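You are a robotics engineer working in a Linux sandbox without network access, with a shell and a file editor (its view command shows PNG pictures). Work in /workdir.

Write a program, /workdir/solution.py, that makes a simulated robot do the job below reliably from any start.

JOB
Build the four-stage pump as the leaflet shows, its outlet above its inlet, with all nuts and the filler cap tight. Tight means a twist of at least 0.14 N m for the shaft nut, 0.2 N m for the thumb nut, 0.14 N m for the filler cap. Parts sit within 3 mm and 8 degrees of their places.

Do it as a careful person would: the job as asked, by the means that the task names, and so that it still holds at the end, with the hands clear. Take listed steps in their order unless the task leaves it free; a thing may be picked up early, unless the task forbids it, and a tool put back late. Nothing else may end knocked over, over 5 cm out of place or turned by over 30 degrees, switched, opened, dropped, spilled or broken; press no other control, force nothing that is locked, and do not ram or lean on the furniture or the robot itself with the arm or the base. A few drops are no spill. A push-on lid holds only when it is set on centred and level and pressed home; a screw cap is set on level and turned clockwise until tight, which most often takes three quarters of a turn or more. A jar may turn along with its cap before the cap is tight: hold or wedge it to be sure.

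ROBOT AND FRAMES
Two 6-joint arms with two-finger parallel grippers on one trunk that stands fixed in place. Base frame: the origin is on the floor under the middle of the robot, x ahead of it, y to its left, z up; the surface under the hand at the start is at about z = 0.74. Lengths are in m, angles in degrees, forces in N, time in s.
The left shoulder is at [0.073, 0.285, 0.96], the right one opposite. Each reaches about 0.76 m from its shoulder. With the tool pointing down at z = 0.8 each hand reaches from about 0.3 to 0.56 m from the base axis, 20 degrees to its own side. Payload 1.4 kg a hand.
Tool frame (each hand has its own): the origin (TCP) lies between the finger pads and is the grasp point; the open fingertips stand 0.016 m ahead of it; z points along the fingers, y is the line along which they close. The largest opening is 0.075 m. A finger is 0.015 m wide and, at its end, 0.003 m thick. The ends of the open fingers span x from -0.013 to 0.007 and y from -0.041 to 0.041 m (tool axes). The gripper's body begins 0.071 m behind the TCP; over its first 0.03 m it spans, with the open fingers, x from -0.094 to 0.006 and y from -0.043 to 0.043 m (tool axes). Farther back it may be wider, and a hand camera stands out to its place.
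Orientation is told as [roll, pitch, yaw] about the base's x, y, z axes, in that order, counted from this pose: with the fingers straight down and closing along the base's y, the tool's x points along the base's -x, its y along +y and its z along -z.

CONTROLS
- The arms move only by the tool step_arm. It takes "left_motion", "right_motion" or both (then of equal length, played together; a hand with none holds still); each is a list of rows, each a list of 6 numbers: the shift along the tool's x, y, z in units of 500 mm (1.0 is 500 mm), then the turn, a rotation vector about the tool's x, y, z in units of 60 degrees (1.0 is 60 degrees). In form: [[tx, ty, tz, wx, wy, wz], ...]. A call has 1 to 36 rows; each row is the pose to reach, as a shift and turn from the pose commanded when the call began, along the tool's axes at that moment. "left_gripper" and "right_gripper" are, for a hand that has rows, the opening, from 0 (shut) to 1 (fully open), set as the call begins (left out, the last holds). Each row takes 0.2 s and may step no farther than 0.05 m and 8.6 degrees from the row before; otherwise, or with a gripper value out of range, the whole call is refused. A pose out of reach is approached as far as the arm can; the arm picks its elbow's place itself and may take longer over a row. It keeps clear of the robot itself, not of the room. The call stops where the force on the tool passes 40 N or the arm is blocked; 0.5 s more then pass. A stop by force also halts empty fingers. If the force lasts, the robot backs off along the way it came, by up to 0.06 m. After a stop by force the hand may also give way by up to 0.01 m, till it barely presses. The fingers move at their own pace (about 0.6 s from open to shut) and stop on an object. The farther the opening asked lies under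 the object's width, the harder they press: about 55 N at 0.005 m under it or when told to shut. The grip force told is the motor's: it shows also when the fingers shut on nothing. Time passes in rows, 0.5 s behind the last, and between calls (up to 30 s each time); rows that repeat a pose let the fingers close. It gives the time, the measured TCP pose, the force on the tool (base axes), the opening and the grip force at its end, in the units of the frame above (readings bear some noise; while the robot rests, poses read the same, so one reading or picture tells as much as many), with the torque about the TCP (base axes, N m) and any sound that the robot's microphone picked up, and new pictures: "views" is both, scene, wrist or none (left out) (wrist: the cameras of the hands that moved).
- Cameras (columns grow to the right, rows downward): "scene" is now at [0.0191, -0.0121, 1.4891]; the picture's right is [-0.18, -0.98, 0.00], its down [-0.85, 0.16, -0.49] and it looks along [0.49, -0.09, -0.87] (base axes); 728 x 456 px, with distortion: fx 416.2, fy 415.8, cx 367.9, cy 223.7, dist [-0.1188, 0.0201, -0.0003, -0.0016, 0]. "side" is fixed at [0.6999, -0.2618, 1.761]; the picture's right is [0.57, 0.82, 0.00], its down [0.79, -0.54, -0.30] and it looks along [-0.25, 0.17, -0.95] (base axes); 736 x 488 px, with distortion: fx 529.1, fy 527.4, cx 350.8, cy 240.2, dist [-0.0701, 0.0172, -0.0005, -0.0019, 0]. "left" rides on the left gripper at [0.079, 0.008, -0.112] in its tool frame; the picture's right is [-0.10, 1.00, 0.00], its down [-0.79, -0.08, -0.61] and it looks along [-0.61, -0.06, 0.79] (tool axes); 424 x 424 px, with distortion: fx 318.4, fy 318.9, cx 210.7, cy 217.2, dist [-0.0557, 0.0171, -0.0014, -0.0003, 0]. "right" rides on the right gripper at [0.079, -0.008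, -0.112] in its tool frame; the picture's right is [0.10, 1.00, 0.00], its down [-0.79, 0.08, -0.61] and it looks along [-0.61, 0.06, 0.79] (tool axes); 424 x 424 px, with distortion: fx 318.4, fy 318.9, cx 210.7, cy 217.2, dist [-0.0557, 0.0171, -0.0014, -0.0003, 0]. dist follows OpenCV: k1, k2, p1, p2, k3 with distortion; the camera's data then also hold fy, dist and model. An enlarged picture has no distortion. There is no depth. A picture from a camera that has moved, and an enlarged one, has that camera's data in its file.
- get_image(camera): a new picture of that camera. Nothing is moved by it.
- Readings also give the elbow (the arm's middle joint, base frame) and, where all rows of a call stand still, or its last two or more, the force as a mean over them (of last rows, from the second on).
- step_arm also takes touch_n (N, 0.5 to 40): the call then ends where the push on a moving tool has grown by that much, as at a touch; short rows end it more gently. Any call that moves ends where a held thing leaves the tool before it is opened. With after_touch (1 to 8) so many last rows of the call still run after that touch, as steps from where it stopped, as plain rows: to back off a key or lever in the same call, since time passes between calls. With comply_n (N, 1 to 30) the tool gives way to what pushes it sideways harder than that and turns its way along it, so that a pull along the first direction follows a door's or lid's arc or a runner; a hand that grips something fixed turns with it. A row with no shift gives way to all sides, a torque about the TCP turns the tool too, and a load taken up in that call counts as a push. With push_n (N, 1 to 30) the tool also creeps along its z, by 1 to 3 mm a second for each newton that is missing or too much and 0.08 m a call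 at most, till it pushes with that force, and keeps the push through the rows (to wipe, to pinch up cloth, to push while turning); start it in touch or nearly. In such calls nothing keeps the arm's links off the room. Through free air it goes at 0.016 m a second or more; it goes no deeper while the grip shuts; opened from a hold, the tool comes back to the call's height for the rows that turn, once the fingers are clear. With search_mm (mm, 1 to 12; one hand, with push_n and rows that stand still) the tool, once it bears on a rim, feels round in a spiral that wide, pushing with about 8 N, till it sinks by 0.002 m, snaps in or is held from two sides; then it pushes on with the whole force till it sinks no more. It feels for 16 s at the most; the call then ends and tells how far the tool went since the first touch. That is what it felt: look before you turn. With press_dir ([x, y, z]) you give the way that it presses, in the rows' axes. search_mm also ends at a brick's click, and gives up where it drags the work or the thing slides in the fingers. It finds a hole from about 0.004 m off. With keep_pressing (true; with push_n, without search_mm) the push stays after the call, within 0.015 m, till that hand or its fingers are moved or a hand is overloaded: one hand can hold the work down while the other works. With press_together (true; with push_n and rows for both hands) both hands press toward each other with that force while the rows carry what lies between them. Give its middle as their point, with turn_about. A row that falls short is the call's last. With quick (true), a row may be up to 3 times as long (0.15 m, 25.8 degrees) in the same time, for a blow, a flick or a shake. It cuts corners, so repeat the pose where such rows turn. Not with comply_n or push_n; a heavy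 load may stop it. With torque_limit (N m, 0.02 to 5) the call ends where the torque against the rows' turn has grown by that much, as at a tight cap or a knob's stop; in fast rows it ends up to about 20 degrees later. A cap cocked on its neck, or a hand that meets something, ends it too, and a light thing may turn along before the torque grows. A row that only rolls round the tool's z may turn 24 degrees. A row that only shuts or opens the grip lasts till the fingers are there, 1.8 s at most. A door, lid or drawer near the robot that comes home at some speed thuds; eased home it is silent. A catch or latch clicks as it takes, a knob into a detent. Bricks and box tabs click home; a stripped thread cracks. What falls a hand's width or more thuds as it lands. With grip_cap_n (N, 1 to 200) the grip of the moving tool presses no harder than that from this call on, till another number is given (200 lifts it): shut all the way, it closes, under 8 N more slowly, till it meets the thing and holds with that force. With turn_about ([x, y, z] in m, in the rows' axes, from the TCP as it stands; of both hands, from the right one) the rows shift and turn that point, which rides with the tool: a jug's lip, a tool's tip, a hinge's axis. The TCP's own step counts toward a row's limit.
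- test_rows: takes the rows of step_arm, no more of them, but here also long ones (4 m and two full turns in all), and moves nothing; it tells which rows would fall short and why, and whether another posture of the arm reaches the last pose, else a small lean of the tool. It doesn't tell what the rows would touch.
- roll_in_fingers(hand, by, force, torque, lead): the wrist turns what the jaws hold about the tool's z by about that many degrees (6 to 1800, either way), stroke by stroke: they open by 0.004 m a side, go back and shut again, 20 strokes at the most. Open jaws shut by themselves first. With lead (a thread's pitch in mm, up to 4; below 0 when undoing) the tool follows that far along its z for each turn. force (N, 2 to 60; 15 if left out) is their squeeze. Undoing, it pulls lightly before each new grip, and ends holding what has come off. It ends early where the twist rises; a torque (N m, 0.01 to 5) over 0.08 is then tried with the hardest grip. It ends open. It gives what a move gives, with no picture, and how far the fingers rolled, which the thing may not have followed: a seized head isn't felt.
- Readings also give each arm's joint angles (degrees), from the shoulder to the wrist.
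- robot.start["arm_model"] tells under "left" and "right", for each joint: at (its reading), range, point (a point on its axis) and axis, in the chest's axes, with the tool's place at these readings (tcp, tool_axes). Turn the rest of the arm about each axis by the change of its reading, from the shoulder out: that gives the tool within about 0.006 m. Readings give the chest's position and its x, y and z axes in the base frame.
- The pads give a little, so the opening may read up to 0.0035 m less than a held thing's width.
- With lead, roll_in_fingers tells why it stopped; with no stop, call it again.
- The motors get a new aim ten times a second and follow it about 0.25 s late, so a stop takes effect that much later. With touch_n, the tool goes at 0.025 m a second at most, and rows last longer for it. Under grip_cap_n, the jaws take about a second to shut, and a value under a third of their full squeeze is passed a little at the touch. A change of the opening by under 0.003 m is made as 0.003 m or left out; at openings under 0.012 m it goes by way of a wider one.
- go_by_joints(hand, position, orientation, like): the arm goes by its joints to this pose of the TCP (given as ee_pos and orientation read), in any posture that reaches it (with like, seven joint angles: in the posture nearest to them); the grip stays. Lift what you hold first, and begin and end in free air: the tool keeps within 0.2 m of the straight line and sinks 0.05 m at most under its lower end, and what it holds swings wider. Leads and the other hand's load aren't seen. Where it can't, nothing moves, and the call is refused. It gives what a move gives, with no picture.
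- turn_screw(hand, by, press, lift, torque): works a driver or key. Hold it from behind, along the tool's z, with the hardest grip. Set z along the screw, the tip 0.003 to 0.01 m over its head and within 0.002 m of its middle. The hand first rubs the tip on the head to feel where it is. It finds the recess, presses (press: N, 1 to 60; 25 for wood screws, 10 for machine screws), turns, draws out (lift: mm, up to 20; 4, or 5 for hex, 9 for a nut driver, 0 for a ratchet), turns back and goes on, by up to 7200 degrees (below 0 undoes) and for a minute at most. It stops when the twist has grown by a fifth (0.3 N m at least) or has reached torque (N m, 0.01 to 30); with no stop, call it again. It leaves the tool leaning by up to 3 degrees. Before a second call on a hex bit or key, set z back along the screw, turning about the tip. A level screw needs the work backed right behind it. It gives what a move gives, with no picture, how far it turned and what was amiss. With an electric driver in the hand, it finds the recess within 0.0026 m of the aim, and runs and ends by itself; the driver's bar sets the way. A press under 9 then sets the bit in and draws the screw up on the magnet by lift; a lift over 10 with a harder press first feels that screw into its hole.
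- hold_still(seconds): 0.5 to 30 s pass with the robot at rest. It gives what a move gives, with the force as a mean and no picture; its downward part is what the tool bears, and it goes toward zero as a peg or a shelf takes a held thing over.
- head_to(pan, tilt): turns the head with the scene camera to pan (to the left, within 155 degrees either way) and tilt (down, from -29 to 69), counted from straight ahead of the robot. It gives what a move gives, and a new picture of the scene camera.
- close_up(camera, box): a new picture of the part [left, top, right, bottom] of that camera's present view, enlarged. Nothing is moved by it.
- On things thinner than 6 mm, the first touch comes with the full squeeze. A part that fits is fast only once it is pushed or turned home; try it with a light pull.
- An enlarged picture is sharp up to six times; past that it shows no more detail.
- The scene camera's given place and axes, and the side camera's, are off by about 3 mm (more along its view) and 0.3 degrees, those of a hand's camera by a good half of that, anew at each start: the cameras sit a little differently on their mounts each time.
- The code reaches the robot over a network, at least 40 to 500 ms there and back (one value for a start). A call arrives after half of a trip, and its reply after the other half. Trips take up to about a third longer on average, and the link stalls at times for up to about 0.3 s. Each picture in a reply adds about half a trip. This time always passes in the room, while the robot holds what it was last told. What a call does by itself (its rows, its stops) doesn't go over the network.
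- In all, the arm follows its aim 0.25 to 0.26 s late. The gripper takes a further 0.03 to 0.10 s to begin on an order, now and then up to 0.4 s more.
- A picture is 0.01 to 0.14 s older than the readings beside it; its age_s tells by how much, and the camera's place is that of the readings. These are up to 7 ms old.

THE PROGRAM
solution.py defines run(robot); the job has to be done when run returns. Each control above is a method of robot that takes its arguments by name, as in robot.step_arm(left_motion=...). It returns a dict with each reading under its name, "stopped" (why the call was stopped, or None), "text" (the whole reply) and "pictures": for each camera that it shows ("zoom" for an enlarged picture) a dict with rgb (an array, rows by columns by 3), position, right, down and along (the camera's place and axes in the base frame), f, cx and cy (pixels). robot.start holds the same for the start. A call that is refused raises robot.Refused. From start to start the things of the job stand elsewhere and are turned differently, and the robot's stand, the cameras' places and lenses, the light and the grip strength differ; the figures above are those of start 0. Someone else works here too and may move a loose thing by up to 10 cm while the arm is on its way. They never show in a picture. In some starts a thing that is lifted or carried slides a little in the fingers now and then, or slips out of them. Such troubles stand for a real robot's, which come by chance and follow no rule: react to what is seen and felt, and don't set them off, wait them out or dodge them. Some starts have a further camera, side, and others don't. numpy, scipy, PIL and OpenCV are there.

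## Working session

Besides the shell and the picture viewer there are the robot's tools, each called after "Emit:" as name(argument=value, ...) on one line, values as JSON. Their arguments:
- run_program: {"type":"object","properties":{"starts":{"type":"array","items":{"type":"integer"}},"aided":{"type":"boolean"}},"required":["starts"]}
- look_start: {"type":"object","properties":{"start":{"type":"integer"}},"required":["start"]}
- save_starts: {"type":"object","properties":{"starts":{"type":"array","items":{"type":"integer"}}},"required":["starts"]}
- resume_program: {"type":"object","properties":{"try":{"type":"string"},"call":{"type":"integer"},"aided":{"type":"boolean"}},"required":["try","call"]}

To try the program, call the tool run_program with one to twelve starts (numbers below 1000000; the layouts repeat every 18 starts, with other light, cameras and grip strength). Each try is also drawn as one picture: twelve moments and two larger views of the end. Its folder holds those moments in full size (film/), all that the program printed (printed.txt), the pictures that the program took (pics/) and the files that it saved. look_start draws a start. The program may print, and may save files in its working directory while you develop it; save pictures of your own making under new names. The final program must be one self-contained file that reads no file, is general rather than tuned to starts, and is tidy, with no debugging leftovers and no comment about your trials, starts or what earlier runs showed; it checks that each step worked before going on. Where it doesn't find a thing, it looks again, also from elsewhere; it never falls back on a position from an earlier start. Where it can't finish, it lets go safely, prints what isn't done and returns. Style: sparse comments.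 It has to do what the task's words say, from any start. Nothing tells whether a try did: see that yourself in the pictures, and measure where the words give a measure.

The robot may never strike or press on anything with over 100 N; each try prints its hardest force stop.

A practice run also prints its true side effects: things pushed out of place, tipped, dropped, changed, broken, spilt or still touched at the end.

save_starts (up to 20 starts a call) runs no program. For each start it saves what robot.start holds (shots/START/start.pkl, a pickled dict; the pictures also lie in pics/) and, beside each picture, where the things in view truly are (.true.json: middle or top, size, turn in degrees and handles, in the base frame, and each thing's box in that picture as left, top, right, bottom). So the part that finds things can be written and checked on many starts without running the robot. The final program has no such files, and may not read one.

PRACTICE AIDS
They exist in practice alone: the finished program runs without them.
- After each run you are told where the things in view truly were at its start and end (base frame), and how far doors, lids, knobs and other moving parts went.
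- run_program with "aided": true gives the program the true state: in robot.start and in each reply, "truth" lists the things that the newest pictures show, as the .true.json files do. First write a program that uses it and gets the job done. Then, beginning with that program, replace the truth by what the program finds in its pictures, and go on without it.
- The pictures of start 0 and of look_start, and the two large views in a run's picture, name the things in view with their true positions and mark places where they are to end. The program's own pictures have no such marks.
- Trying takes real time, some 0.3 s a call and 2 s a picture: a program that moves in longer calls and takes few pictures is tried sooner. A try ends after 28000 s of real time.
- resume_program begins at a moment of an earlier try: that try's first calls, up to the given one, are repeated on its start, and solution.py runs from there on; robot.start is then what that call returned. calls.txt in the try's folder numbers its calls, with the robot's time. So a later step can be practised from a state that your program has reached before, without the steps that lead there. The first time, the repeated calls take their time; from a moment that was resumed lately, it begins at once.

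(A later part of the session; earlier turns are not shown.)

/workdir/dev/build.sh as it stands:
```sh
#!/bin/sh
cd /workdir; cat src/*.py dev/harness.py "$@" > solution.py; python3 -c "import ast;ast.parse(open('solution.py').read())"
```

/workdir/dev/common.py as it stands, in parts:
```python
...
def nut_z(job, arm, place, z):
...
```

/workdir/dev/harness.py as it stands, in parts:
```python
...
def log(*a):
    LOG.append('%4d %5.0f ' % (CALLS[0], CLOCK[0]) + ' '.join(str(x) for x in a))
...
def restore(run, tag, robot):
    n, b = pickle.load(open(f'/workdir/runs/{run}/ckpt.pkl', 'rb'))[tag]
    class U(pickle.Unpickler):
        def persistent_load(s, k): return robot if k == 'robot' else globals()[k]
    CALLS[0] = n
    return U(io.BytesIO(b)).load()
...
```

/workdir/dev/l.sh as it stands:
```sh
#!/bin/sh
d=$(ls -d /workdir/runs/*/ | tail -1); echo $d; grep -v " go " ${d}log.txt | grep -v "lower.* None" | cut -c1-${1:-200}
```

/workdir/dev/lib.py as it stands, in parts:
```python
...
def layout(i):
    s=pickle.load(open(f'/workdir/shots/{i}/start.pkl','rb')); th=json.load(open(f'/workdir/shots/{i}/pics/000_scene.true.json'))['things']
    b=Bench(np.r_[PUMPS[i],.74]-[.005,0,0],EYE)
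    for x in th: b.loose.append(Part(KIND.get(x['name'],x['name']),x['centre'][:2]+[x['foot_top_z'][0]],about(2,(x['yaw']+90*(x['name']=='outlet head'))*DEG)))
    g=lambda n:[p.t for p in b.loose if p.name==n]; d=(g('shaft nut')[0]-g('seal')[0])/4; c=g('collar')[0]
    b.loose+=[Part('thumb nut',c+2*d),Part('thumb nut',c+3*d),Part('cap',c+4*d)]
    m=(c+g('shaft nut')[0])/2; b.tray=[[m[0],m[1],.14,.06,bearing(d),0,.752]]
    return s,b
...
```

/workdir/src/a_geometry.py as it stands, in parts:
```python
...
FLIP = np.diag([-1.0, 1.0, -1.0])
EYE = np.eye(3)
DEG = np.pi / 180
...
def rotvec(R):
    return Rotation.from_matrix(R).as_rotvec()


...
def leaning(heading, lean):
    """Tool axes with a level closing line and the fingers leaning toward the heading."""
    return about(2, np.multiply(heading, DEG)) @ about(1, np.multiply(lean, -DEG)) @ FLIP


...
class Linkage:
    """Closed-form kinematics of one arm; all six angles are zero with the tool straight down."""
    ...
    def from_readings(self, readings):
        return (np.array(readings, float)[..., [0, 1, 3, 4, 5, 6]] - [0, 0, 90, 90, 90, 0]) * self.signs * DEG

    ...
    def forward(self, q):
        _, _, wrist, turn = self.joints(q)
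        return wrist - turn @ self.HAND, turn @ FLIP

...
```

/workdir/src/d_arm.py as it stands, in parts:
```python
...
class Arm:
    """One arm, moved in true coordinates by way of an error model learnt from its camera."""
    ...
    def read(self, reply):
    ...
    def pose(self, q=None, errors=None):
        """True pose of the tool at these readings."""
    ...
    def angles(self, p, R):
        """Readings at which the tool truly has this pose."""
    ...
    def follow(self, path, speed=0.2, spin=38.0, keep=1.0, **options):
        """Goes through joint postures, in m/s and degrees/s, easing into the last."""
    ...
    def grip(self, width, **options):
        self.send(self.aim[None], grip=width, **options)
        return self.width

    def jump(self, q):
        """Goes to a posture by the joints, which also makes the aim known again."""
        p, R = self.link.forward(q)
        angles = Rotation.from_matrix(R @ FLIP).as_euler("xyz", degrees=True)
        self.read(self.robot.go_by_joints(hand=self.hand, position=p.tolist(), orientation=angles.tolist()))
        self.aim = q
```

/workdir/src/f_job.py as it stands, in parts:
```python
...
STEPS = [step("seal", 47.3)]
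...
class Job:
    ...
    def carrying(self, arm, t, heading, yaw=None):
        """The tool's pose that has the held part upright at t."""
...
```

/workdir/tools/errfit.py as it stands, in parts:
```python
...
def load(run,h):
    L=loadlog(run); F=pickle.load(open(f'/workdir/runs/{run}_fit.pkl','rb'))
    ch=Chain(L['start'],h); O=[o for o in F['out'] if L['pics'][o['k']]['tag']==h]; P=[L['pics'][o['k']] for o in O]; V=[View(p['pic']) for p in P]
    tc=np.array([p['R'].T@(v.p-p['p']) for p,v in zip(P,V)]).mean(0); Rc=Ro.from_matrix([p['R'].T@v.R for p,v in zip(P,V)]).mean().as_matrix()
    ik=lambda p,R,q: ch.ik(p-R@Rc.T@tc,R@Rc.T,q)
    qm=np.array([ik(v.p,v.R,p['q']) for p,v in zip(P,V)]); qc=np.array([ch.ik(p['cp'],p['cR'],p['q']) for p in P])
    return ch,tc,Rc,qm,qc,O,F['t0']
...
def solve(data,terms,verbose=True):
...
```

```bash
cd /workdir; cat > /tmp/main.py <<'E'
def main(robot):
    job, plan, pump, z = restore('019_start0', 13, robot)
    arm = plan.arm; place = STEPS[11]
    pose_at = lambda z, turn=0: job.carrying(arm, pump.t + pump.R @ [0, place.y, z], 35 + turn)
    z = .1425
    ok = arm.follow([arm.angles(*pose_at(z - .001, t)) for t in np.linspace(70, -60, 16)[1:]], spin=40)
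    log(arm.torque, rotvec(arm.pose()[1] @ pose_at(z, -60)[1].T) / DEG)
    arm.grip(.028)
    arm.follow([arm.angles(*pose_at(z, t)) for t in np.linspace(-60, 45, 16)[1:]], spin=42)
    nut_z(job, arm, place, z)
    arm.grip(.012)
    for t in np.arange(40, -45, -5):
        arm.follow(arm.angles(*pose_at(z, t)), spin=20, keep=50)
        log(t, rotvec(arm.pose()[1] @ pose_at(z, t)[1].T) / DEG, 'aim', rotvec(arm.link.forward(arm.q)[1] @ arm.link.forward(arm.aim)[1].T) / DEG, arm.torque, arm.force, arm.width)
    arm.grip(.028)
    nut_z(job, arm, place, z)
E
dev/build.sh dev/common.py /tmp/main.py
```

```text
(no output)
```

Emit:
resume_program(try="019_start0", call=526)

```text
start 0: the program ran to its end; ended at 800 s after 26 calls; force stops 0; side effects: none; picture: runs/020_start0/film.png
truly, at the start (base frame, m): shaft seal middle [0.38, -0.219, 0.749], turned -79.0 degrees; impeller middle [0.674, -0.286, 0.746], turned -144.0 degrees; shaft sleeve middle [0.39, -0.271, 0.75], turned -79.0 degrees; diffuser middle [0.345, -0.001, 0.754], turned -63.0 degrees; impeller middle [0.548, -0.261, 0.746], turned 38.0 degrees; shaft sleeve middle [0.401, -0.323, 0.75], turned -79.0 degrees; diffuser middle [0.521, 0.19, 0.754], turned 155.0 degrees; impeller middle [0.608, -0.175, 0.746], turned 96.0 degrees; shaft sleeve middle [0.411, -0.375, 0.75], turned -79.0 degrees; diffuser middle [0.513, 0.092, 0.754], turned -82.0 degrees; impeller middle [0.589, -0.388, 0.746], turned 178.0 degrees; diffuser middle [0.639, 0.125, 0.754], turned 162.0 degrees; outlet head middle [0.349, 0.17, 0.76], turned -122.0 degrees; rod collar middle [0.326, -0.23, 0.748], turned -79.0 degrees; rod collar middle [0.336, -0.282, 0.748], turned -79.0 degrees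; shaft nut middle [0.422, -0.427, 0.751], turned -79.0 degrees
truly, at the end (base frame, m): impeller middle [0.49, -0.05, 0.875], turned -103.0 degrees; diffuser middle [0.489, -0.05, 0.806], turned -50.0 degrees; diffuser middle [0.489, -0.05, 0.854], turned 114.0 degrees; diffuser middle [0.489, -0.05, 0.83], turned -120.0 degrees; diffuser middle [0.639, 0.125, 0.754], turned 162.0 degrees; outlet head middle [0.349, 0.17, 0.76], turned -122.0 degrees; rod collar middle [0.326, -0.23, 0.748], turned -79.0 degrees; rod collar middle [0.337, -0.282, 0.748], turned -79.0 degrees; shaft nut middle [0.49, -0.05, 0.888], turned -74.0 degrees; thumb nut middle [0.347, -0.334, 0.751], turned -79.0 degrees; thumb nut middle [0.357, -0.386, 0.751], turned -79.0 degrees; filler cap middle [0.368, -0.438, 0.751], turned -79.0 degrees; pump foot middle [0.49, -0.05, 0.842], turned -91.0 degrees; pump leaflet middle [0.805, 0.015, 0.873], turned -95.0 degrees; blue kitting tray middle [0.374, -0.329, 0.746], turned -79.0 degrees
calls 552 real 64 cpu 1
```

```bash
cd /workdir; dev/l.sh 250 | grep -v pump
```

```text
/workdir/runs/020_start0/
 527   768 [-0.13  0.16  0.15] [ 0.05 -1.15  0.37]
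 531   773 NUT 0.53 [ -0.06  -0.27 142.69] [ 0.59  0.09 26.87]
 533   776 40 [ 0.23 -0.56  0.9 ] aim [ 0.25 -0.23  1.06] [0.06 0.11 0.23] [-5.4 -4.3 -2. ] 0.018
 534   777 35 [ 0.33 -0.52  0.43] aim [ 0.33 -0.37  1.52] [-0.09 -0.02  0.14] [6.6 3.  1.3] 0.018
 535   778 30 [ 0.16 -0.5   0.34] aim [ 0.21 -0.43  1.77] [-0.03 -0.12  0.15] [-4.7 -2.8 -3.1] 0.018
 536   780 25 [ 0.33 -0.49 -0.47] aim [ 0.27 -0.5   1.4 ] [-0.03 -0.01  0.21] [4.4 2.  2.9] 0.0178
 537   781 20 [ 0.36 -0.48  0.24] aim [ 0.24 -0.34  1.64] [-0.1  -0.04  0.2 ] [-2.2 -0.1 -1.6] 0.0176
 538   783 15 [ 0.28 -0.64  0.52] aim [ 0.24 -0.55  1.9 ] [-0.03 -0.05  0.24] [3.5 0.4 0.7] 0.0176
 539   784 10 [ 0.54 -0.72  0.08] aim [ 0.52 -0.84  1.85] [-0.11 -0.06  0.25] [-3.2 -1.6 -2.3] 0.0176
 540   785 5 [ 0.44 -0.98  0.36] aim [ 0.87 -1.65  2.18] [-0.04  0.05  0.28] [5.3 2.3 1.3] 0.0176
 541   787 0 [ 0.24 -0.43  0.17] aim [ 1.17 -2.15  2.42] [-0.07 -0.02  0.34] [-1.5 -1.8  0.4] 0.0176
 542   788 -5 [ 0.14 -0.42  0.54] aim [ 1.28 -2.45  2.7 ] [ 0.02 -0.05  0.4 ] [1.7 0.2 0. ] 0.0176
 543   790 -10 [ 0.44 -0.79 -0.18] aim [ 1.69 -3.17  2.4 ] [-0.09 -0.08  0.41] [3.2 1.5 0.3] 0.0176
 544   791 -15 [ 0.29 -0.51 -0.22] aim [ 2.02 -3.66  2.11] [-0.03 -0.12  0.34] [2.7 2.  0.2] 0.0178
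 545   792 -20 [ 0.64 -0.65 -1.27] aim [ 2.47 -4.01  0.74] [ 0.09 -0.04  0.17] [ 1.5  0.2 -0.7] 0.017
 546   794 -25 [ 0.32 -0.9   0.5 ] aim [ 2.78 -4.77  1.23] [0.03 0.01 0.3 ] [5.9 2.4 0.6] 0.0169
 547   795 -30 [ 0.05 -0.77  0.24] aim [ 2.79 -5.36  1.47] [ 0.08 -0.1   0.32] [-4.8 -5.8 -0.2] 0.0169
 548   797    >> step_arm stopped in row 4 (right hand): the held thing left the tool; the commanded pose is now the measured one stopped in row 4 (right hand): the held thing left the tool; the commanded pose is now the measured one
 548   797 -35 [ 1.08 -3.48 -2.51] aim [0. 0. 0.] [-0.01 -0.11  0.01] [-0.2 -0.2 -0.1] 0.0118
 549   798 -40 [ 0.8  -2.07  0.16] aim [ 0.69 -2.44  0.13] [0.02 0.03 0.07] [ 0.8 -0.1  0.5] 0.0116
 552   799 NUT 0.67 [  0.02   0.31 142.49] [-0.15  0.13 16.5 ]
```

```bash
cd /workdir; cat > /tmp/f.py <<'E'
exec(open('/workdir/dev/lib.py').read())
np.set_printoptions(precision=2,floatmode='fixed',sign=' ')
M=pickle.load(open('runs/017_start0/moves.pkl','rb'))+pickle.load(open('runs/018_start0/moves.pkl','rb'))
link=Linkage(layout(0)[0],'right')
for m in M:
    if m[8]>1: print(m[0],m[1][0],'lead0',(m[2]-m[3])[:3]/DEG,'want',(m[4]-m[3])[:3]/DEG,'got',(m[6]-m[3])[:3]/DEG,'lead1',(m[5]-m[6])/DEG, (link.forward(m[6])[0]-link.forward(m[4])[0])*1e3)
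R=pickle.load(open('runs/017_start0/raw.pkl','rb'))
r=[x for x in R if x[1]=='step_arm']
e=np.array([link.forward(link.from_readings(x[2]['right_joint angles']))[0]-x[2]['right_ee_pos'] for x in r]); print(e.mean(0)*1e3,e.std(0)*1e3)
e=np.array([rotvec(link.forward(link.from_readings(x[2]['right_joint angles']))[1]@(Rotation.from_euler('xyz',x[2]['right_orientation'],degrees=True).as_matrix()@FLIP).T) for x in r])/DEG; print(e.mean(0),e.std(0))
print([x[3] for x in R if x[1]=='close_up'][:2])
E
python3 /tmp/f.py
```

```text
380 l lead0 [-0.07  0.40 -0.18] want [ 0.06  0.54  0.19] got [ 0.05  0.64  0.35] lead1 [ 0.13  0.31  0.06  0.08  0.04  0.04] [-0.16 -0.10 -1.51]
381 l lead0 [ 0.13  0.31  0.06] want [ 0.02 -0.18  0.02] got [ 0.09 -0.08  0.07] lead1 [ 0.06 -0.43  0.17 -0.15  0.01  0.07] [-0.33  1.47 -1.60]
382 l lead0 [ 0.06 -0.43  0.17] want [-0.12 -0.47  0.87] got [-0.24 -0.53  1.19] lead1 [ 0.01 -0.37 -0.10  0.09  0.10 -0.01] [-0.83 -0.49 -0.76]
383 l lead0 [ 0.01 -0.37 -0.10] want [ 0.10 -0.04 -0.06] got [ 0.16 -0.02 -0.20] lead1 [ 0.05 -0.39 -0.08 -0.06  0.08 -0.13] [ 0.48  0.38  0.37]
384 l lead0 [ 0.05 -0.39 -0.08] want [-0.06  0.03  0.02] got [-0.14 -0.02  0.05] lead1 [-0.05 -0.09  0.11 -0.09  0.02 -0.12] [-0.47 -0.25  0.27]
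405 r lead0 [ 0.01  0.23  0.39] want [-0.02  0.66 -0.59] got [-0.17 -0.04  0.89] lead1 [ 0.03  1.03 -1.70  0.82  0.03  0.03] [ 1.02 -0.75  0.44]
407 r lead0 [ 0.10  0.91 -0.82] want [-0.04  0.20 -0.21] got [-0.05 -0.24  0.61] lead1 [-0.11  1.36 -1.63  0.83 -0.29 -0.10] [-0.36 -0.06  0.47]
414 r lead0 [-0.11  0.53 -0.27] want [ 0.01  0.09 -0.28] got [ 0.09  0.32 -0.17] lead1 [-0.11  0.29 -0.39 -0.03  0.23  0.29] [-1.17  0.22 -2.66]
415 r lead0 [-0.11  0.29 -0.39] want [-0.09 -0.21 -0.16] got [-0.09 -0.29 -0.20] lead1 [-0.11 -0.26 -0.35  0.20  0.14  0.07] [ 1.05  0.65  1.19]
416 r lead0 [-0.11 -0.26 -0.35] want [-0.01 -0.05  0.28] got [-0.02 -0.63  1.28] lead1 [-0.11  0.25 -0.78  0.45  0.14  0.01] [-2.63 -1.57 -0.49]
417 r lead0 [-0.11  0.25 -0.78] want [ 0.02  0.45 -0.75] got [ 0.19  0.15 -1.10] lead1 [-0.07  0.62 -0.43  0.05  0.14  0.00] [-0.55  1.37  3.95]
418 r lead0 [-0.07  0.62 -0.43] want [-0.17  0.50 -0.03] got [-0.18  0.41  0.09] lead1 [-0.11  0.71 -0.55  0.02  0.21 -0.04] [-0.38 -0.54 -0.06]
435 r lead0 [ 0.44  0.69 -0.25] want [ 0.30  1.16 -0.53] got [ 0.46  1.36 -0.21] lead1 [ 0.28  0.49 -0.57  0.09 -0.13 -0.26] [-2.81  1.32 -2.35]
436 r lead0 [ 0.28  0.49 -0.57] want [-0.14 -0.44  0.17] got [-0.30 -0.48  0.31] lead1 [ 0.04 -0.29  0.08  0.10  0.15 -0.27] [ 0.16 -0.77 -0.07]
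438 r lead0 [ 0.19  0.71 -0.37] want [ 0.09  0.30 -0.42] got [ 0.09  0.44 -0.26] lead1 [ 0.18  0.56 -0.53 -0.10 -0.16 -0.16] [-2.19  0.60 -1.49]
439 r lead0 [ 0.18  0.56 -0.53] want [ 0.01 -0.10 -0.26] got [-0.18 -0.16 -0.50] lead1 [ 0.37 -0.27 -0.28 -0.10 -0.23 -0.13] [ 1.67 -1.50  1.23]
440 r lead0 [ 0.37 -0.27 -0.28] want [ 0.15  0.06  0.24] got [ 0.42  0.10  0.64] lead1 [ 0.10  0.29 -0.18  0.13 -0.03 -0.03] [-1.70  1.73 -1.49]
441 r lead0 [ 0.10  0.29 -0.18] want [-0.19 -0.12 -0.23] got [-0.26 -0.33 -0.00] lead1 [-0.05 -0.12 -0.45 -0.02  0.04 -0.07] [-1.77 -0.19  0.28]
442 r lead0 [-0.05 -0.12 -0.45] want [ 0.11  0.26 -0.34] got [ 0.12  0.18 -0.41] lead1 [ 0.11  0.41 -0.37  0.06  0.02 -0.12] [ 1.13 -0.24  0.76]
449 r lead0 [ 0.17  0.78 -0.49] want [ 0.00  0.39 -0.60] got [ 0.05  0.84 -0.76] lead1 [ 0.13  0.33 -0.32 -0.23  0.04 -0.32] [-0.41  0.36 -3.01]
450 r lead0 [ 0.13  0.33 -0.32] want [-0.06 -0.37  0.02] got [-0.24 -0.13  0.17] lead1 [ 0.06 -0.57 -0.23 -0.10  0.03 -0.35] [ 0.57 -1.43 -2.70]
451 r lead0 [ 0.06 -0.57 -0.23] want [ 0.17 -0.32  0.00] got [ 0.13 -0.50  0.03] lead1 [ 0.16 -0.40 -0.23 -0.05  0.06 -0.31] [ 0.40 -0.24  1.39]
452 r lead0 [ 0.16 -0.40 -0.23] want [ 0.05  0.15  0.03] got [ 0.02  0.14  0.40] lead1 [ 0.18  0.34 -0.33 -0.13 -0.05 -0.31] [-1.64 -0.83 -1.90]
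453 r lead0 [ 0.18  0.34 -0.33] want [-0.01  0.06 -0.46] got [ 0.02  0.27 -0.52] lead1 [ 0.01  0.13 -0.27 -0.19  0.14 -0.30] [-0.01 -0.32 -1.48]
[-0.03 -0.16  0.30] [ 0.21  0.25  0.28]
[-0.02 -0.01 -0.00] [ 0.03  0.05  0.04]
[{'zoom': (array([ 0.34,  0.08,  1.02]), array([ 0.71,  0.70,  0.09]), array([ 0.22, -0.34,  0.92]), array([ 0.67, -0.63, -0.39]))}, {'zoom': (array([ 0.34,  0.08,  1.02]), array([ 0.71,  0.70,  0.09]), array([ 0.22, -0.34,  0.92]), array([ 0.67, -0.63, -0.39]))}]
```

```bash
cd /workdir; cat > /tmp/main.py <<'E'
def main(robot):
    t0 = time.time(); print('t0 %.0f' % (t0 % 10000))
    a = Arm(robot, 'left'); a.jump(a.home)
    rng = np.random.default_rng(1); base = Arm.STICTION.copy()
    p0, R = np.array([.47, .40, .93]), leaning(-10, 35)
    a.follow(a.angles(p0, R))
    for speed, scale in ((.03, 1), (.012, 1), (.005, 1), (.012, .6), (.005, .6), (.012, 0)):
        Arm.STICTION = base * scale + 1e-6; E = []; H = []; c0 = CLOCK[0]
        for k in range(12):
            here = a.pose()[0]; p = here + rng.normal(size=3) * .0012 + (p0 - here) * .2
            J = (a.pose(a.q + 1e-3 * np.eye(6)[:3])[0] - here).T / 1e-3
            goal = a.q + np.r_[np.linalg.solve(J.T @ J + 1e-4 * EYE, J.T @ (p - here)), 0, 0, 0]
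            a.follow(goal, speed=speed, keep=4.0 if scale else 1e6); E.append(a.pose()[0] - p)
            if k % 3 == 0:
                x = a.pose()[0]; a.read(robot.hold_still(seconds=.5)); H.append(a.pose()[0] - x)
        print(speed, scale, np.sqrt(np.mean(np.square(E), 0)) * 1e3, np.median(np.abs(E), 0) * 1e3, np.sqrt(np.mean(np.square(H), 0)) * 1e3, '%.1f' % ((CLOCK[0] - c0 - 4) / 12))
    print('t1 %.0f' % (time.time() % 10000))
E
dev/build.sh dev/common.py /tmp/main.py
```

```text
(no output)
```

Emit:
run_program(starts=[0,4,5])

```text
start 0: the program ran to its end; ended at 144 s after 98 calls; force stops 0; side effects: none; picture: runs/021_start0/film.png
truly, at the start (base frame, m): shaft seal middle [0.38, -0.219, 0.749], turned -79.0 degrees; impeller middle [0.674, -0.286, 0.746], turned -144.0 degrees; shaft sleeve middle [0.39, -0.271, 0.75], turned -79.0 degrees; diffuser middle [0.345, -0.001, 0.754], turned -63.0 degrees; impeller middle [0.548, -0.261, 0.746], turned 38.0 degrees; shaft sleeve middle [0.401, -0.323, 0.75], turned -79.0 degrees; diffuser middle [0.521, 0.19, 0.754], turned 155.0 degrees; impeller middle [0.608, -0.175, 0.746], turned 96.0 degrees; shaft sleeve middle [0.411, -0.375, 0.75], turned -79.0 degrees; diffuser middle [0.513, 0.092, 0.754], turned -82.0 degrees; impeller middle [0.589, -0.388, 0.746], turned 178.0 degrees; diffuser middle [0.639, 0.125, 0.754], turned 162.0 degrees; outlet head middle [0.349, 0.17, 0.76], turned -122.0 degrees; rod collar middle [0.326, -0.23, 0.748], turned -79.0 degrees; rod collar middle [0.336, -0.282, 0.748], turned -79.0 degrees; shaft nut middle [0.422, -0.427, 0.751], turned -79.0 degrees
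truly, at the end (base frame, m): shaft seal middle [0.38, -0.219, 0.749], turned -79.0 degrees; impeller middle [0.674, -0.286, 0.746], turned -144.0 degrees; shaft sleeve middle [0.39, -0.271, 0.75], turned -79.0 degrees; diffuser middle [0.345, -0.001, 0.754], turned -63.0 degrees; impeller middle [0.548, -0.261, 0.746], turned 38.0 degrees; shaft sleeve middle [0.401, -0.323, 0.75], turned -79.0 degrees; diffuser middle [0.521, 0.19, 0.754], turned 155.0 degrees; impeller middle [0.608, -0.175, 0.746], turned 96.0 degrees; shaft sleeve middle [0.411, -0.375, 0.75], turned -79.0 degrees; diffuser middle [0.513, 0.092, 0.754], turned -82.0 degrees; impeller middle [0.589, -0.388, 0.746], turned 178.0 degrees; diffuser middle [0.639, 0.125, 0.754], turned 162.0 degrees; outlet head middle [0.349, 0.17, 0.76], turned -122.0 degrees; rod collar middle [0.326, -0.23, 0.748], turned -79.0 degrees; rod collar middle [0.336, -0.282, 0.748], turned -79.0 degrees; shaft nut middle [0.422, -0.427, 0.751], turned -79.0 degrees
t0 1732
0.03 1 [1.02 0.81 0.73] [0.48 0.73 0.42] [0.14 0.28 0.11] 1.2
0.012 1 [1.14 0.58 0.6 ] [0.81 0.4  0.26] [0.06 0.18 0.11] 1.5
0.005 1 [1.02 0.72 1.06] [0.66 0.55 1.01] [0.04 0.05 0.05] 2.1
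0.012 0.6 [0.74 0.4  1.12] [0.52 0.33 1.15] [0.13 0.28 0.57] 1.4
0.005 0.6 [0.88 0.42 0.9 ] [0.44 0.3  0.58] [0.1  0.05 0.12] 1.9
0.012 0 [0.83 0.49 1.04] [0.55 0.43 0.69] [0. 0. 0.] 1.5
t1 1769
calls 98 real 37 cpu 1

start 4: the program ran to its end; ended at 154 s after 98 calls; force stops 0; side effects: none; picture: runs/021_start4/film.png
truly, at the start (base frame, m): shaft seal middle [0.478, -0.044, 0.749], turned -88.0 degrees; impeller middle [0.335, 0.171, 0.746], turned 124.0 degrees; shaft sleeve middle [0.479, -0.097, 0.75], turned -88.0 degrees; diffuser middle [0.548, 0.411, 0.754], turned 89.0 degrees; impeller middle [0.287, -0.248, 0.746], turned -170.0 degrees; shaft sleeve middle [0.481, -0.15, 0.75], turned -88.0 degrees; diffuser middle [0.318, 0.332, 0.754], turned 67.0 degrees; impeller middle [0.6, 0.188, 0.746], turned 98.0 degrees; shaft sleeve middle [0.482, -0.203, 0.75], turned -88.0 degrees; diffuser middle [0.345, 0.052, 0.754], turned -33.0 degrees; impeller middle [0.617, 0.044, 0.746], turned 179.0 degrees; diffuser middle [0.672, 0.359, 0.754], turned -111.0 degrees; outlet head middle [0.45, 0.286, 0.76], turned -23.0 degrees; rod collar middle [0.423, -0.046, 0.748], turned -88.0 degrees; rod collar middle [0.424, -0.099, 0.748], turned -88.0 degrees; shaft nut middle [0.484, -0.256, 0.751], turned -88.0 degrees
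truly, at the end (base frame, m): shaft seal middle [0.478, -0.044, 0.749], turned -88.0 degrees; impeller middle [0.335, 0.171, 0.746], turned 124.0 degrees; shaft sleeve middle [0.479, -0.097, 0.75], turned -88.0 degrees; diffuser middle [0.548, 0.411, 0.754], turned 89.0 degrees; impeller middle [0.287, -0.248, 0.746], turned -170.0 degrees; shaft sleeve middle [0.481, -0.15, 0.75], turned -88.0 degrees; diffuser middle [0.318, 0.332, 0.754], turned 67.0 degrees; impeller middle [0.6, 0.188, 0.746], turned 98.0 degrees; shaft sleeve middle [0.482, -0.203, 0.75], turned -88.0 degrees; diffuser middle [0.345, 0.052, 0.754], turned -33.0 degrees; impeller middle [0.617, 0.044, 0.746], turned 179.0 degrees; diffuser middle [0.672, 0.359, 0.754], turned -111.0 degrees; outlet head middle [0.45, 0.286, 0.76], turned -23.0 degrees; rod collar middle [0.423, -0.046, 0.748], turned -88.0 degrees; rod collar middle [0.424, -0.099, 0.748], turned -88.0 degrees; shaft nut middle [0.484, -0.256, 0.751], turned -88.0 degrees
t0 1732
0.03 1 [1.   0.88 0.58] [0.58 0.57 0.31] [0.1  0.49 0.02] 1.4
0.012 1 [0.7  0.63 0.92] [0.49 0.38 0.69] [0.02 0.39 0.19] 1.7
0.005 1 [0.67 0.69 0.82] [0.43 0.44 0.77] [0.04 0.02 0.05] 2.3
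0.012 0.6 [0.88 0.66 1.  ] [0.37 0.41 0.68] [0.07 0.09 0.05] 1.6
0.005 0.6 [0.96 0.42 0.5 ] [0.57 0.36 0.39] [0.07 0.01 0.07] 2.0
0.012 0 [0.48 0.78 0.99] [0.36 0.33 0.6 ] [0.17 0.55 0.16] 1.6
t1 1771
calls 98 real 39 cpu 1

start 5: the program ran to its end; ended at 160 s after 98 calls; force stops 0; side effects: none; picture: runs/021_start5/film.png
truly, at the start (base frame, m): shaft seal middle [0.381, -0.015, 0.749], turned -85.0 degrees; impeller middle [0.641, 0.141, 0.746], turned 40.0 degrees; shaft sleeve middle [0.386, -0.067, 0.75], turned -85.0 degrees; diffuser middle [0.618, 0.544, 0.754], turned -167.0 degrees; impeller middle [0.564, 0.032, 0.746], turned 5.0 degrees; shaft sleeve middle [0.391, -0.12, 0.75], turned -85.0 degrees; diffuser middle [0.645, 0.43, 0.754], turned 76.0 degrees; impeller middle [0.637, 0.034, 0.746], turned 78.0 degrees; shaft sleeve middle [0.396, -0.173, 0.75], turned -85.0 degrees; diffuser middle [0.446, 0.311, 0.754], turned 5.0 degrees; impeller middle [0.611, -0.045, 0.746], turned 115.0 degrees; diffuser middle [0.394, 0.425, 0.754], turned -60.0 degrees; outlet head middle [0.331, 0.226, 0.76], turned 64.0 degrees; rod collar middle [0.326, -0.02, 0.748], turned -85.0 degrees; rod collar middle [0.331, -0.073, 0.748], turned -85.0 degrees; shaft nut middle [0.401, -0.226, 0.751], turned -85.0 degrees
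truly, at the end (base frame, m): shaft seal middle [0.381, -0.015, 0.749], turned -85.0 degrees; impeller middle [0.641, 0.141, 0.746], turned 40.0 degrees; shaft sleeve middle [0.386, -0.067, 0.75], turned -85.0 degrees; diffuser middle [0.618, 0.544, 0.754], turned -167.0 degrees; impeller middle [0.564, 0.032, 0.746], turned 5.0 degrees; shaft sleeve middle [0.391, -0.12, 0.75], turned -85.0 degrees; diffuser middle [0.645, 0.43, 0.754], turned 76.0 degrees; impeller middle [0.637, 0.034, 0.746], turned 78.0 degrees; shaft sleeve middle [0.396, -0.173, 0.75], turned -85.0 degrees; diffuser middle [0.446, 0.311, 0.754], turned 5.0 degrees; impeller middle [0.611, -0.045, 0.746], turned 115.0 degrees; diffuser middle [0.394, 0.425, 0.754], turned -60.0 degrees; outlet head middle [0.331, 0.226, 0.76], turned 64.0 degrees; rod collar middle [0.326, -0.02, 0.748], turned -85.0 degrees; rod collar middle [0.331, -0.073, 0.748], turned -85.0 degrees; shaft nut middle [0.401, -0.226, 0.751], turned -85.0 degrees
t0 1732
0.03 1 [0.67 0.88 0.88] [0.49 0.7  0.39] [0.23 0.12 0.15] 1.5
0.012 1 [0.64 0.65 0.56] [0.37 0.36 0.46] [0.32 0.13 0.25] 1.7
0.005 1 [0.82 0.43 1.04] [0.61 0.24 0.53] [0.04 0.02 0.05] 2.5
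0.012 0.6 [0.57 0.73 0.9 ] [0.26 0.68 0.6 ] [0.07 0.14 0.03] 1.6
0.005 0.6 [0.92 0.52 1.04] [0.45 0.35 0.58] [0.06 0.05 0.05] 2.0
0.012 0 [1.17 0.39 1.29] [0.8  0.31 0.64] [0.05 0.01 0.11] 1.7
t1 1771
calls 98 real 39 cpu 1
```

```bash
cd /workdir; ls; ls runs | tail -8; wc -l src/*.py dev/*.py; cat src/a_geometry.py
```

```text
dev
pics
runs
shots
solution.py
src
start0
tools
016_start0
017_start0
018_start0
019_start0
020_start0
021_start0
021_start4
021_start5
  129 src/a_geometry.py
  251 src/b_vision.py
  199 src/c_models.py
  213 src/d_arm.py
  159 src/e_bench.py
  295 src/f_job.py
   30 dev/common.py
   52 dev/harness.py
   93 dev/lib.py
   16 dev/v.py
 1437 total
"""Builds the four-stage pump with two arms, guided by the head and hand cameras."""
from functools import lru_cache
from types import SimpleNamespace

import cv2
import numpy as np
from scipy.spatial.transform import Rotation

UP = np.array([0.0, 0.0, 1.0])
FLIP = np.diag([-1.0, 1.0, -1.0])
EYE = np.eye(3)
DEG = np.pi / 180


class Trouble(Exception):
    """A step did not work out."""


def unit(v):
    return v / np.linalg.norm(v, axis=-1, keepdims=True)


def wrap(a, period=360.0):
    return (a + period / 2) % period - period / 2


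def rotation(vector):
    return Rotation.from_rotvec(vector).as_matrix()


def rotvec(R):
    return Rotation.from_matrix(R).as_rotvec()


def about(axis, angle):
    """Rotations by angles in radians about the x (0), y (1) or z (2) axis."""
    R = np.zeros(np.shape(angle) + (3, 3))
    i, j = (axis + 1) % 3, (axis + 2) % 3
    R[..., axis, axis] = 1
    R[..., i, i] = R[..., j, j] = np.cos(angle)
    R[..., j, i] = np.sin(angle)
    R[..., i, j] = -np.sin(angle)
    return R


def apply(R, v):
    return (R @ np.asarray(v, float)[..., None])[..., 0]


def leaning(heading, lean):
    """Tool axes with a level closing line and the fingers leaning toward the heading."""
    return about(2, np.multiply(heading, DEG)) @ about(1, np.multiply(lean, -DEG)) @ FLIP


def toward(heading):
    return about(2, np.multiply(heading, DEG))[..., 0]


def bearing(v):
    return np.arctan2(v[..., 1], v[..., 0]) / DEG


def box_points(middle, half):
    return middle + np.array([[x, y, z] for x in (-1, 1) for y in (-1, 1) for z in (-1, 1)]) * half


def upright(R):
    """The least turn that stands these axes upright."""
    return rotation(np.cross(R[:, 2], UP))


class Linkage:
    """Closed-form kinematics of one arm; all six angles are zero with the tool straight down."""

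    SHOULDER, UPPER, FORE, WRIST = 0.02, 0.264, (0.245, 0.06), 0.0739
    HAND = np.array([0.044, 0.0, 0.1663])

    def __init__(self, start, hand):
        model = start["arm_model"][hand]
        points = np.array(model["point"]) @ np.array(start["chest axes"]) + start["chest position"]
        self.base = np.array([points[0, 0], points[0, 1], points[1, 2]])
        side = 1 if hand == "left" else -1
        self.signs = np.array([-side, 1, 1, 1, side, side])
        self.limits = np.sort(self.from_readings(np.transpose(model["range"])).T, axis=1)

    def from_readings(self, readings):
        return (np.array(readings, float)[..., [0, 1, 3, 4, 5, 6]] - [0, 0, 90, 90, 90, 0]) * self.signs * DEG

    def joints(self, q):
        """Places of the elbow, the forearm's end and the wrist, and the hand's turn."""
        swing = about(2, q[..., 0])
        pitch = np.cumsum(q[..., 1:4], axis=-1)
        upper, fore, wrist = (swing @ about(1, pitch[..., k]) for k in range(3))
        elbow = self.base + swing[..., 0] * self.SHOULDER + upper[..., 2] * self.UPPER
        end = elbow + fore[..., 0] * self.FORE[0] + fore[..., 2] * self.FORE[1]
        return elbow, end, end - wrist[..., 2] * self.WRIST, wrist @ about(0, q[..., 4]) @ about(2, q[..., 5])

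    def forward(self, q):
        _, _, wrist, turn = self.joints(q)
        return wrist - turn @ self.HAND, turn @ FLIP

    def inverse(self, p, R):
        """Joint angles; not a number where the pose is beyond the arm's length."""
        turn = R @ FLIP
        w = p + turn @ self.HAND - self.base
        swing = np.arctan2(w[..., 1], w[..., 0])
        M = about(2, -swing) @ turn
        pitch = np.arctan2(M[..., 0, 2], M[..., 2, 2])
        x = np.hypot(w[..., 0], w[..., 1]) - self.SHOULDER + self.WRIST * np.sin(pitch)
        z = w[..., 2] + self.WRIST * np.cos(pitch)
        fore = np.hypot(*self.FORE)
        cosine = (x * x + z * z - self.UPPER ** 2 - fore ** 2) / (2 * self.UPPER * fore)
        bend = np.arccos(np.where(np.abs(cosine) < 1, cosine, np.nan))
        shoulder = np.arctan2(x, z) - np.arctan2(fore * np.sin(bend), self.UPPER + fore * np.cos(bend))
        elbow = bend - np.arctan2(*self.FORE)
        return np.stack([swing, shoulder, elbow, pitch - shoulder - elbow,
                         -np.arcsin(M[..., 1, 2]), np.arctan2(M[..., 1, 0], M[..., 1, 1])], axis=-1)

    def refined(self, q, p, R):
        """Joint angles near q that agree with a measured pose."""
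        places, axes = self.forward(q + np.vstack([np.zeros(6), 1e-3 * np.eye(6)]))
        misses = np.c_[(p - places) / 0.0001, rotvec(R @ axes.transpose(0, 2, 1)) / (0.04 * DEG)]
        J = (misses[0] - misses[1:]).T / 1e-3
        return q + np.linalg.solve(J.T @ J + np.eye(6) / (0.06 * DEG) ** 2, J.T @ misses[0])

    def margin(self, q):
        """Degrees left to the nearest joint limit."""
        room = np.minimum(q - self.limits[:, 0], self.limits[:, 1] - q).min(axis=-1) / DEG
        return np.nan_to_num(room, nan=-90.0)
```

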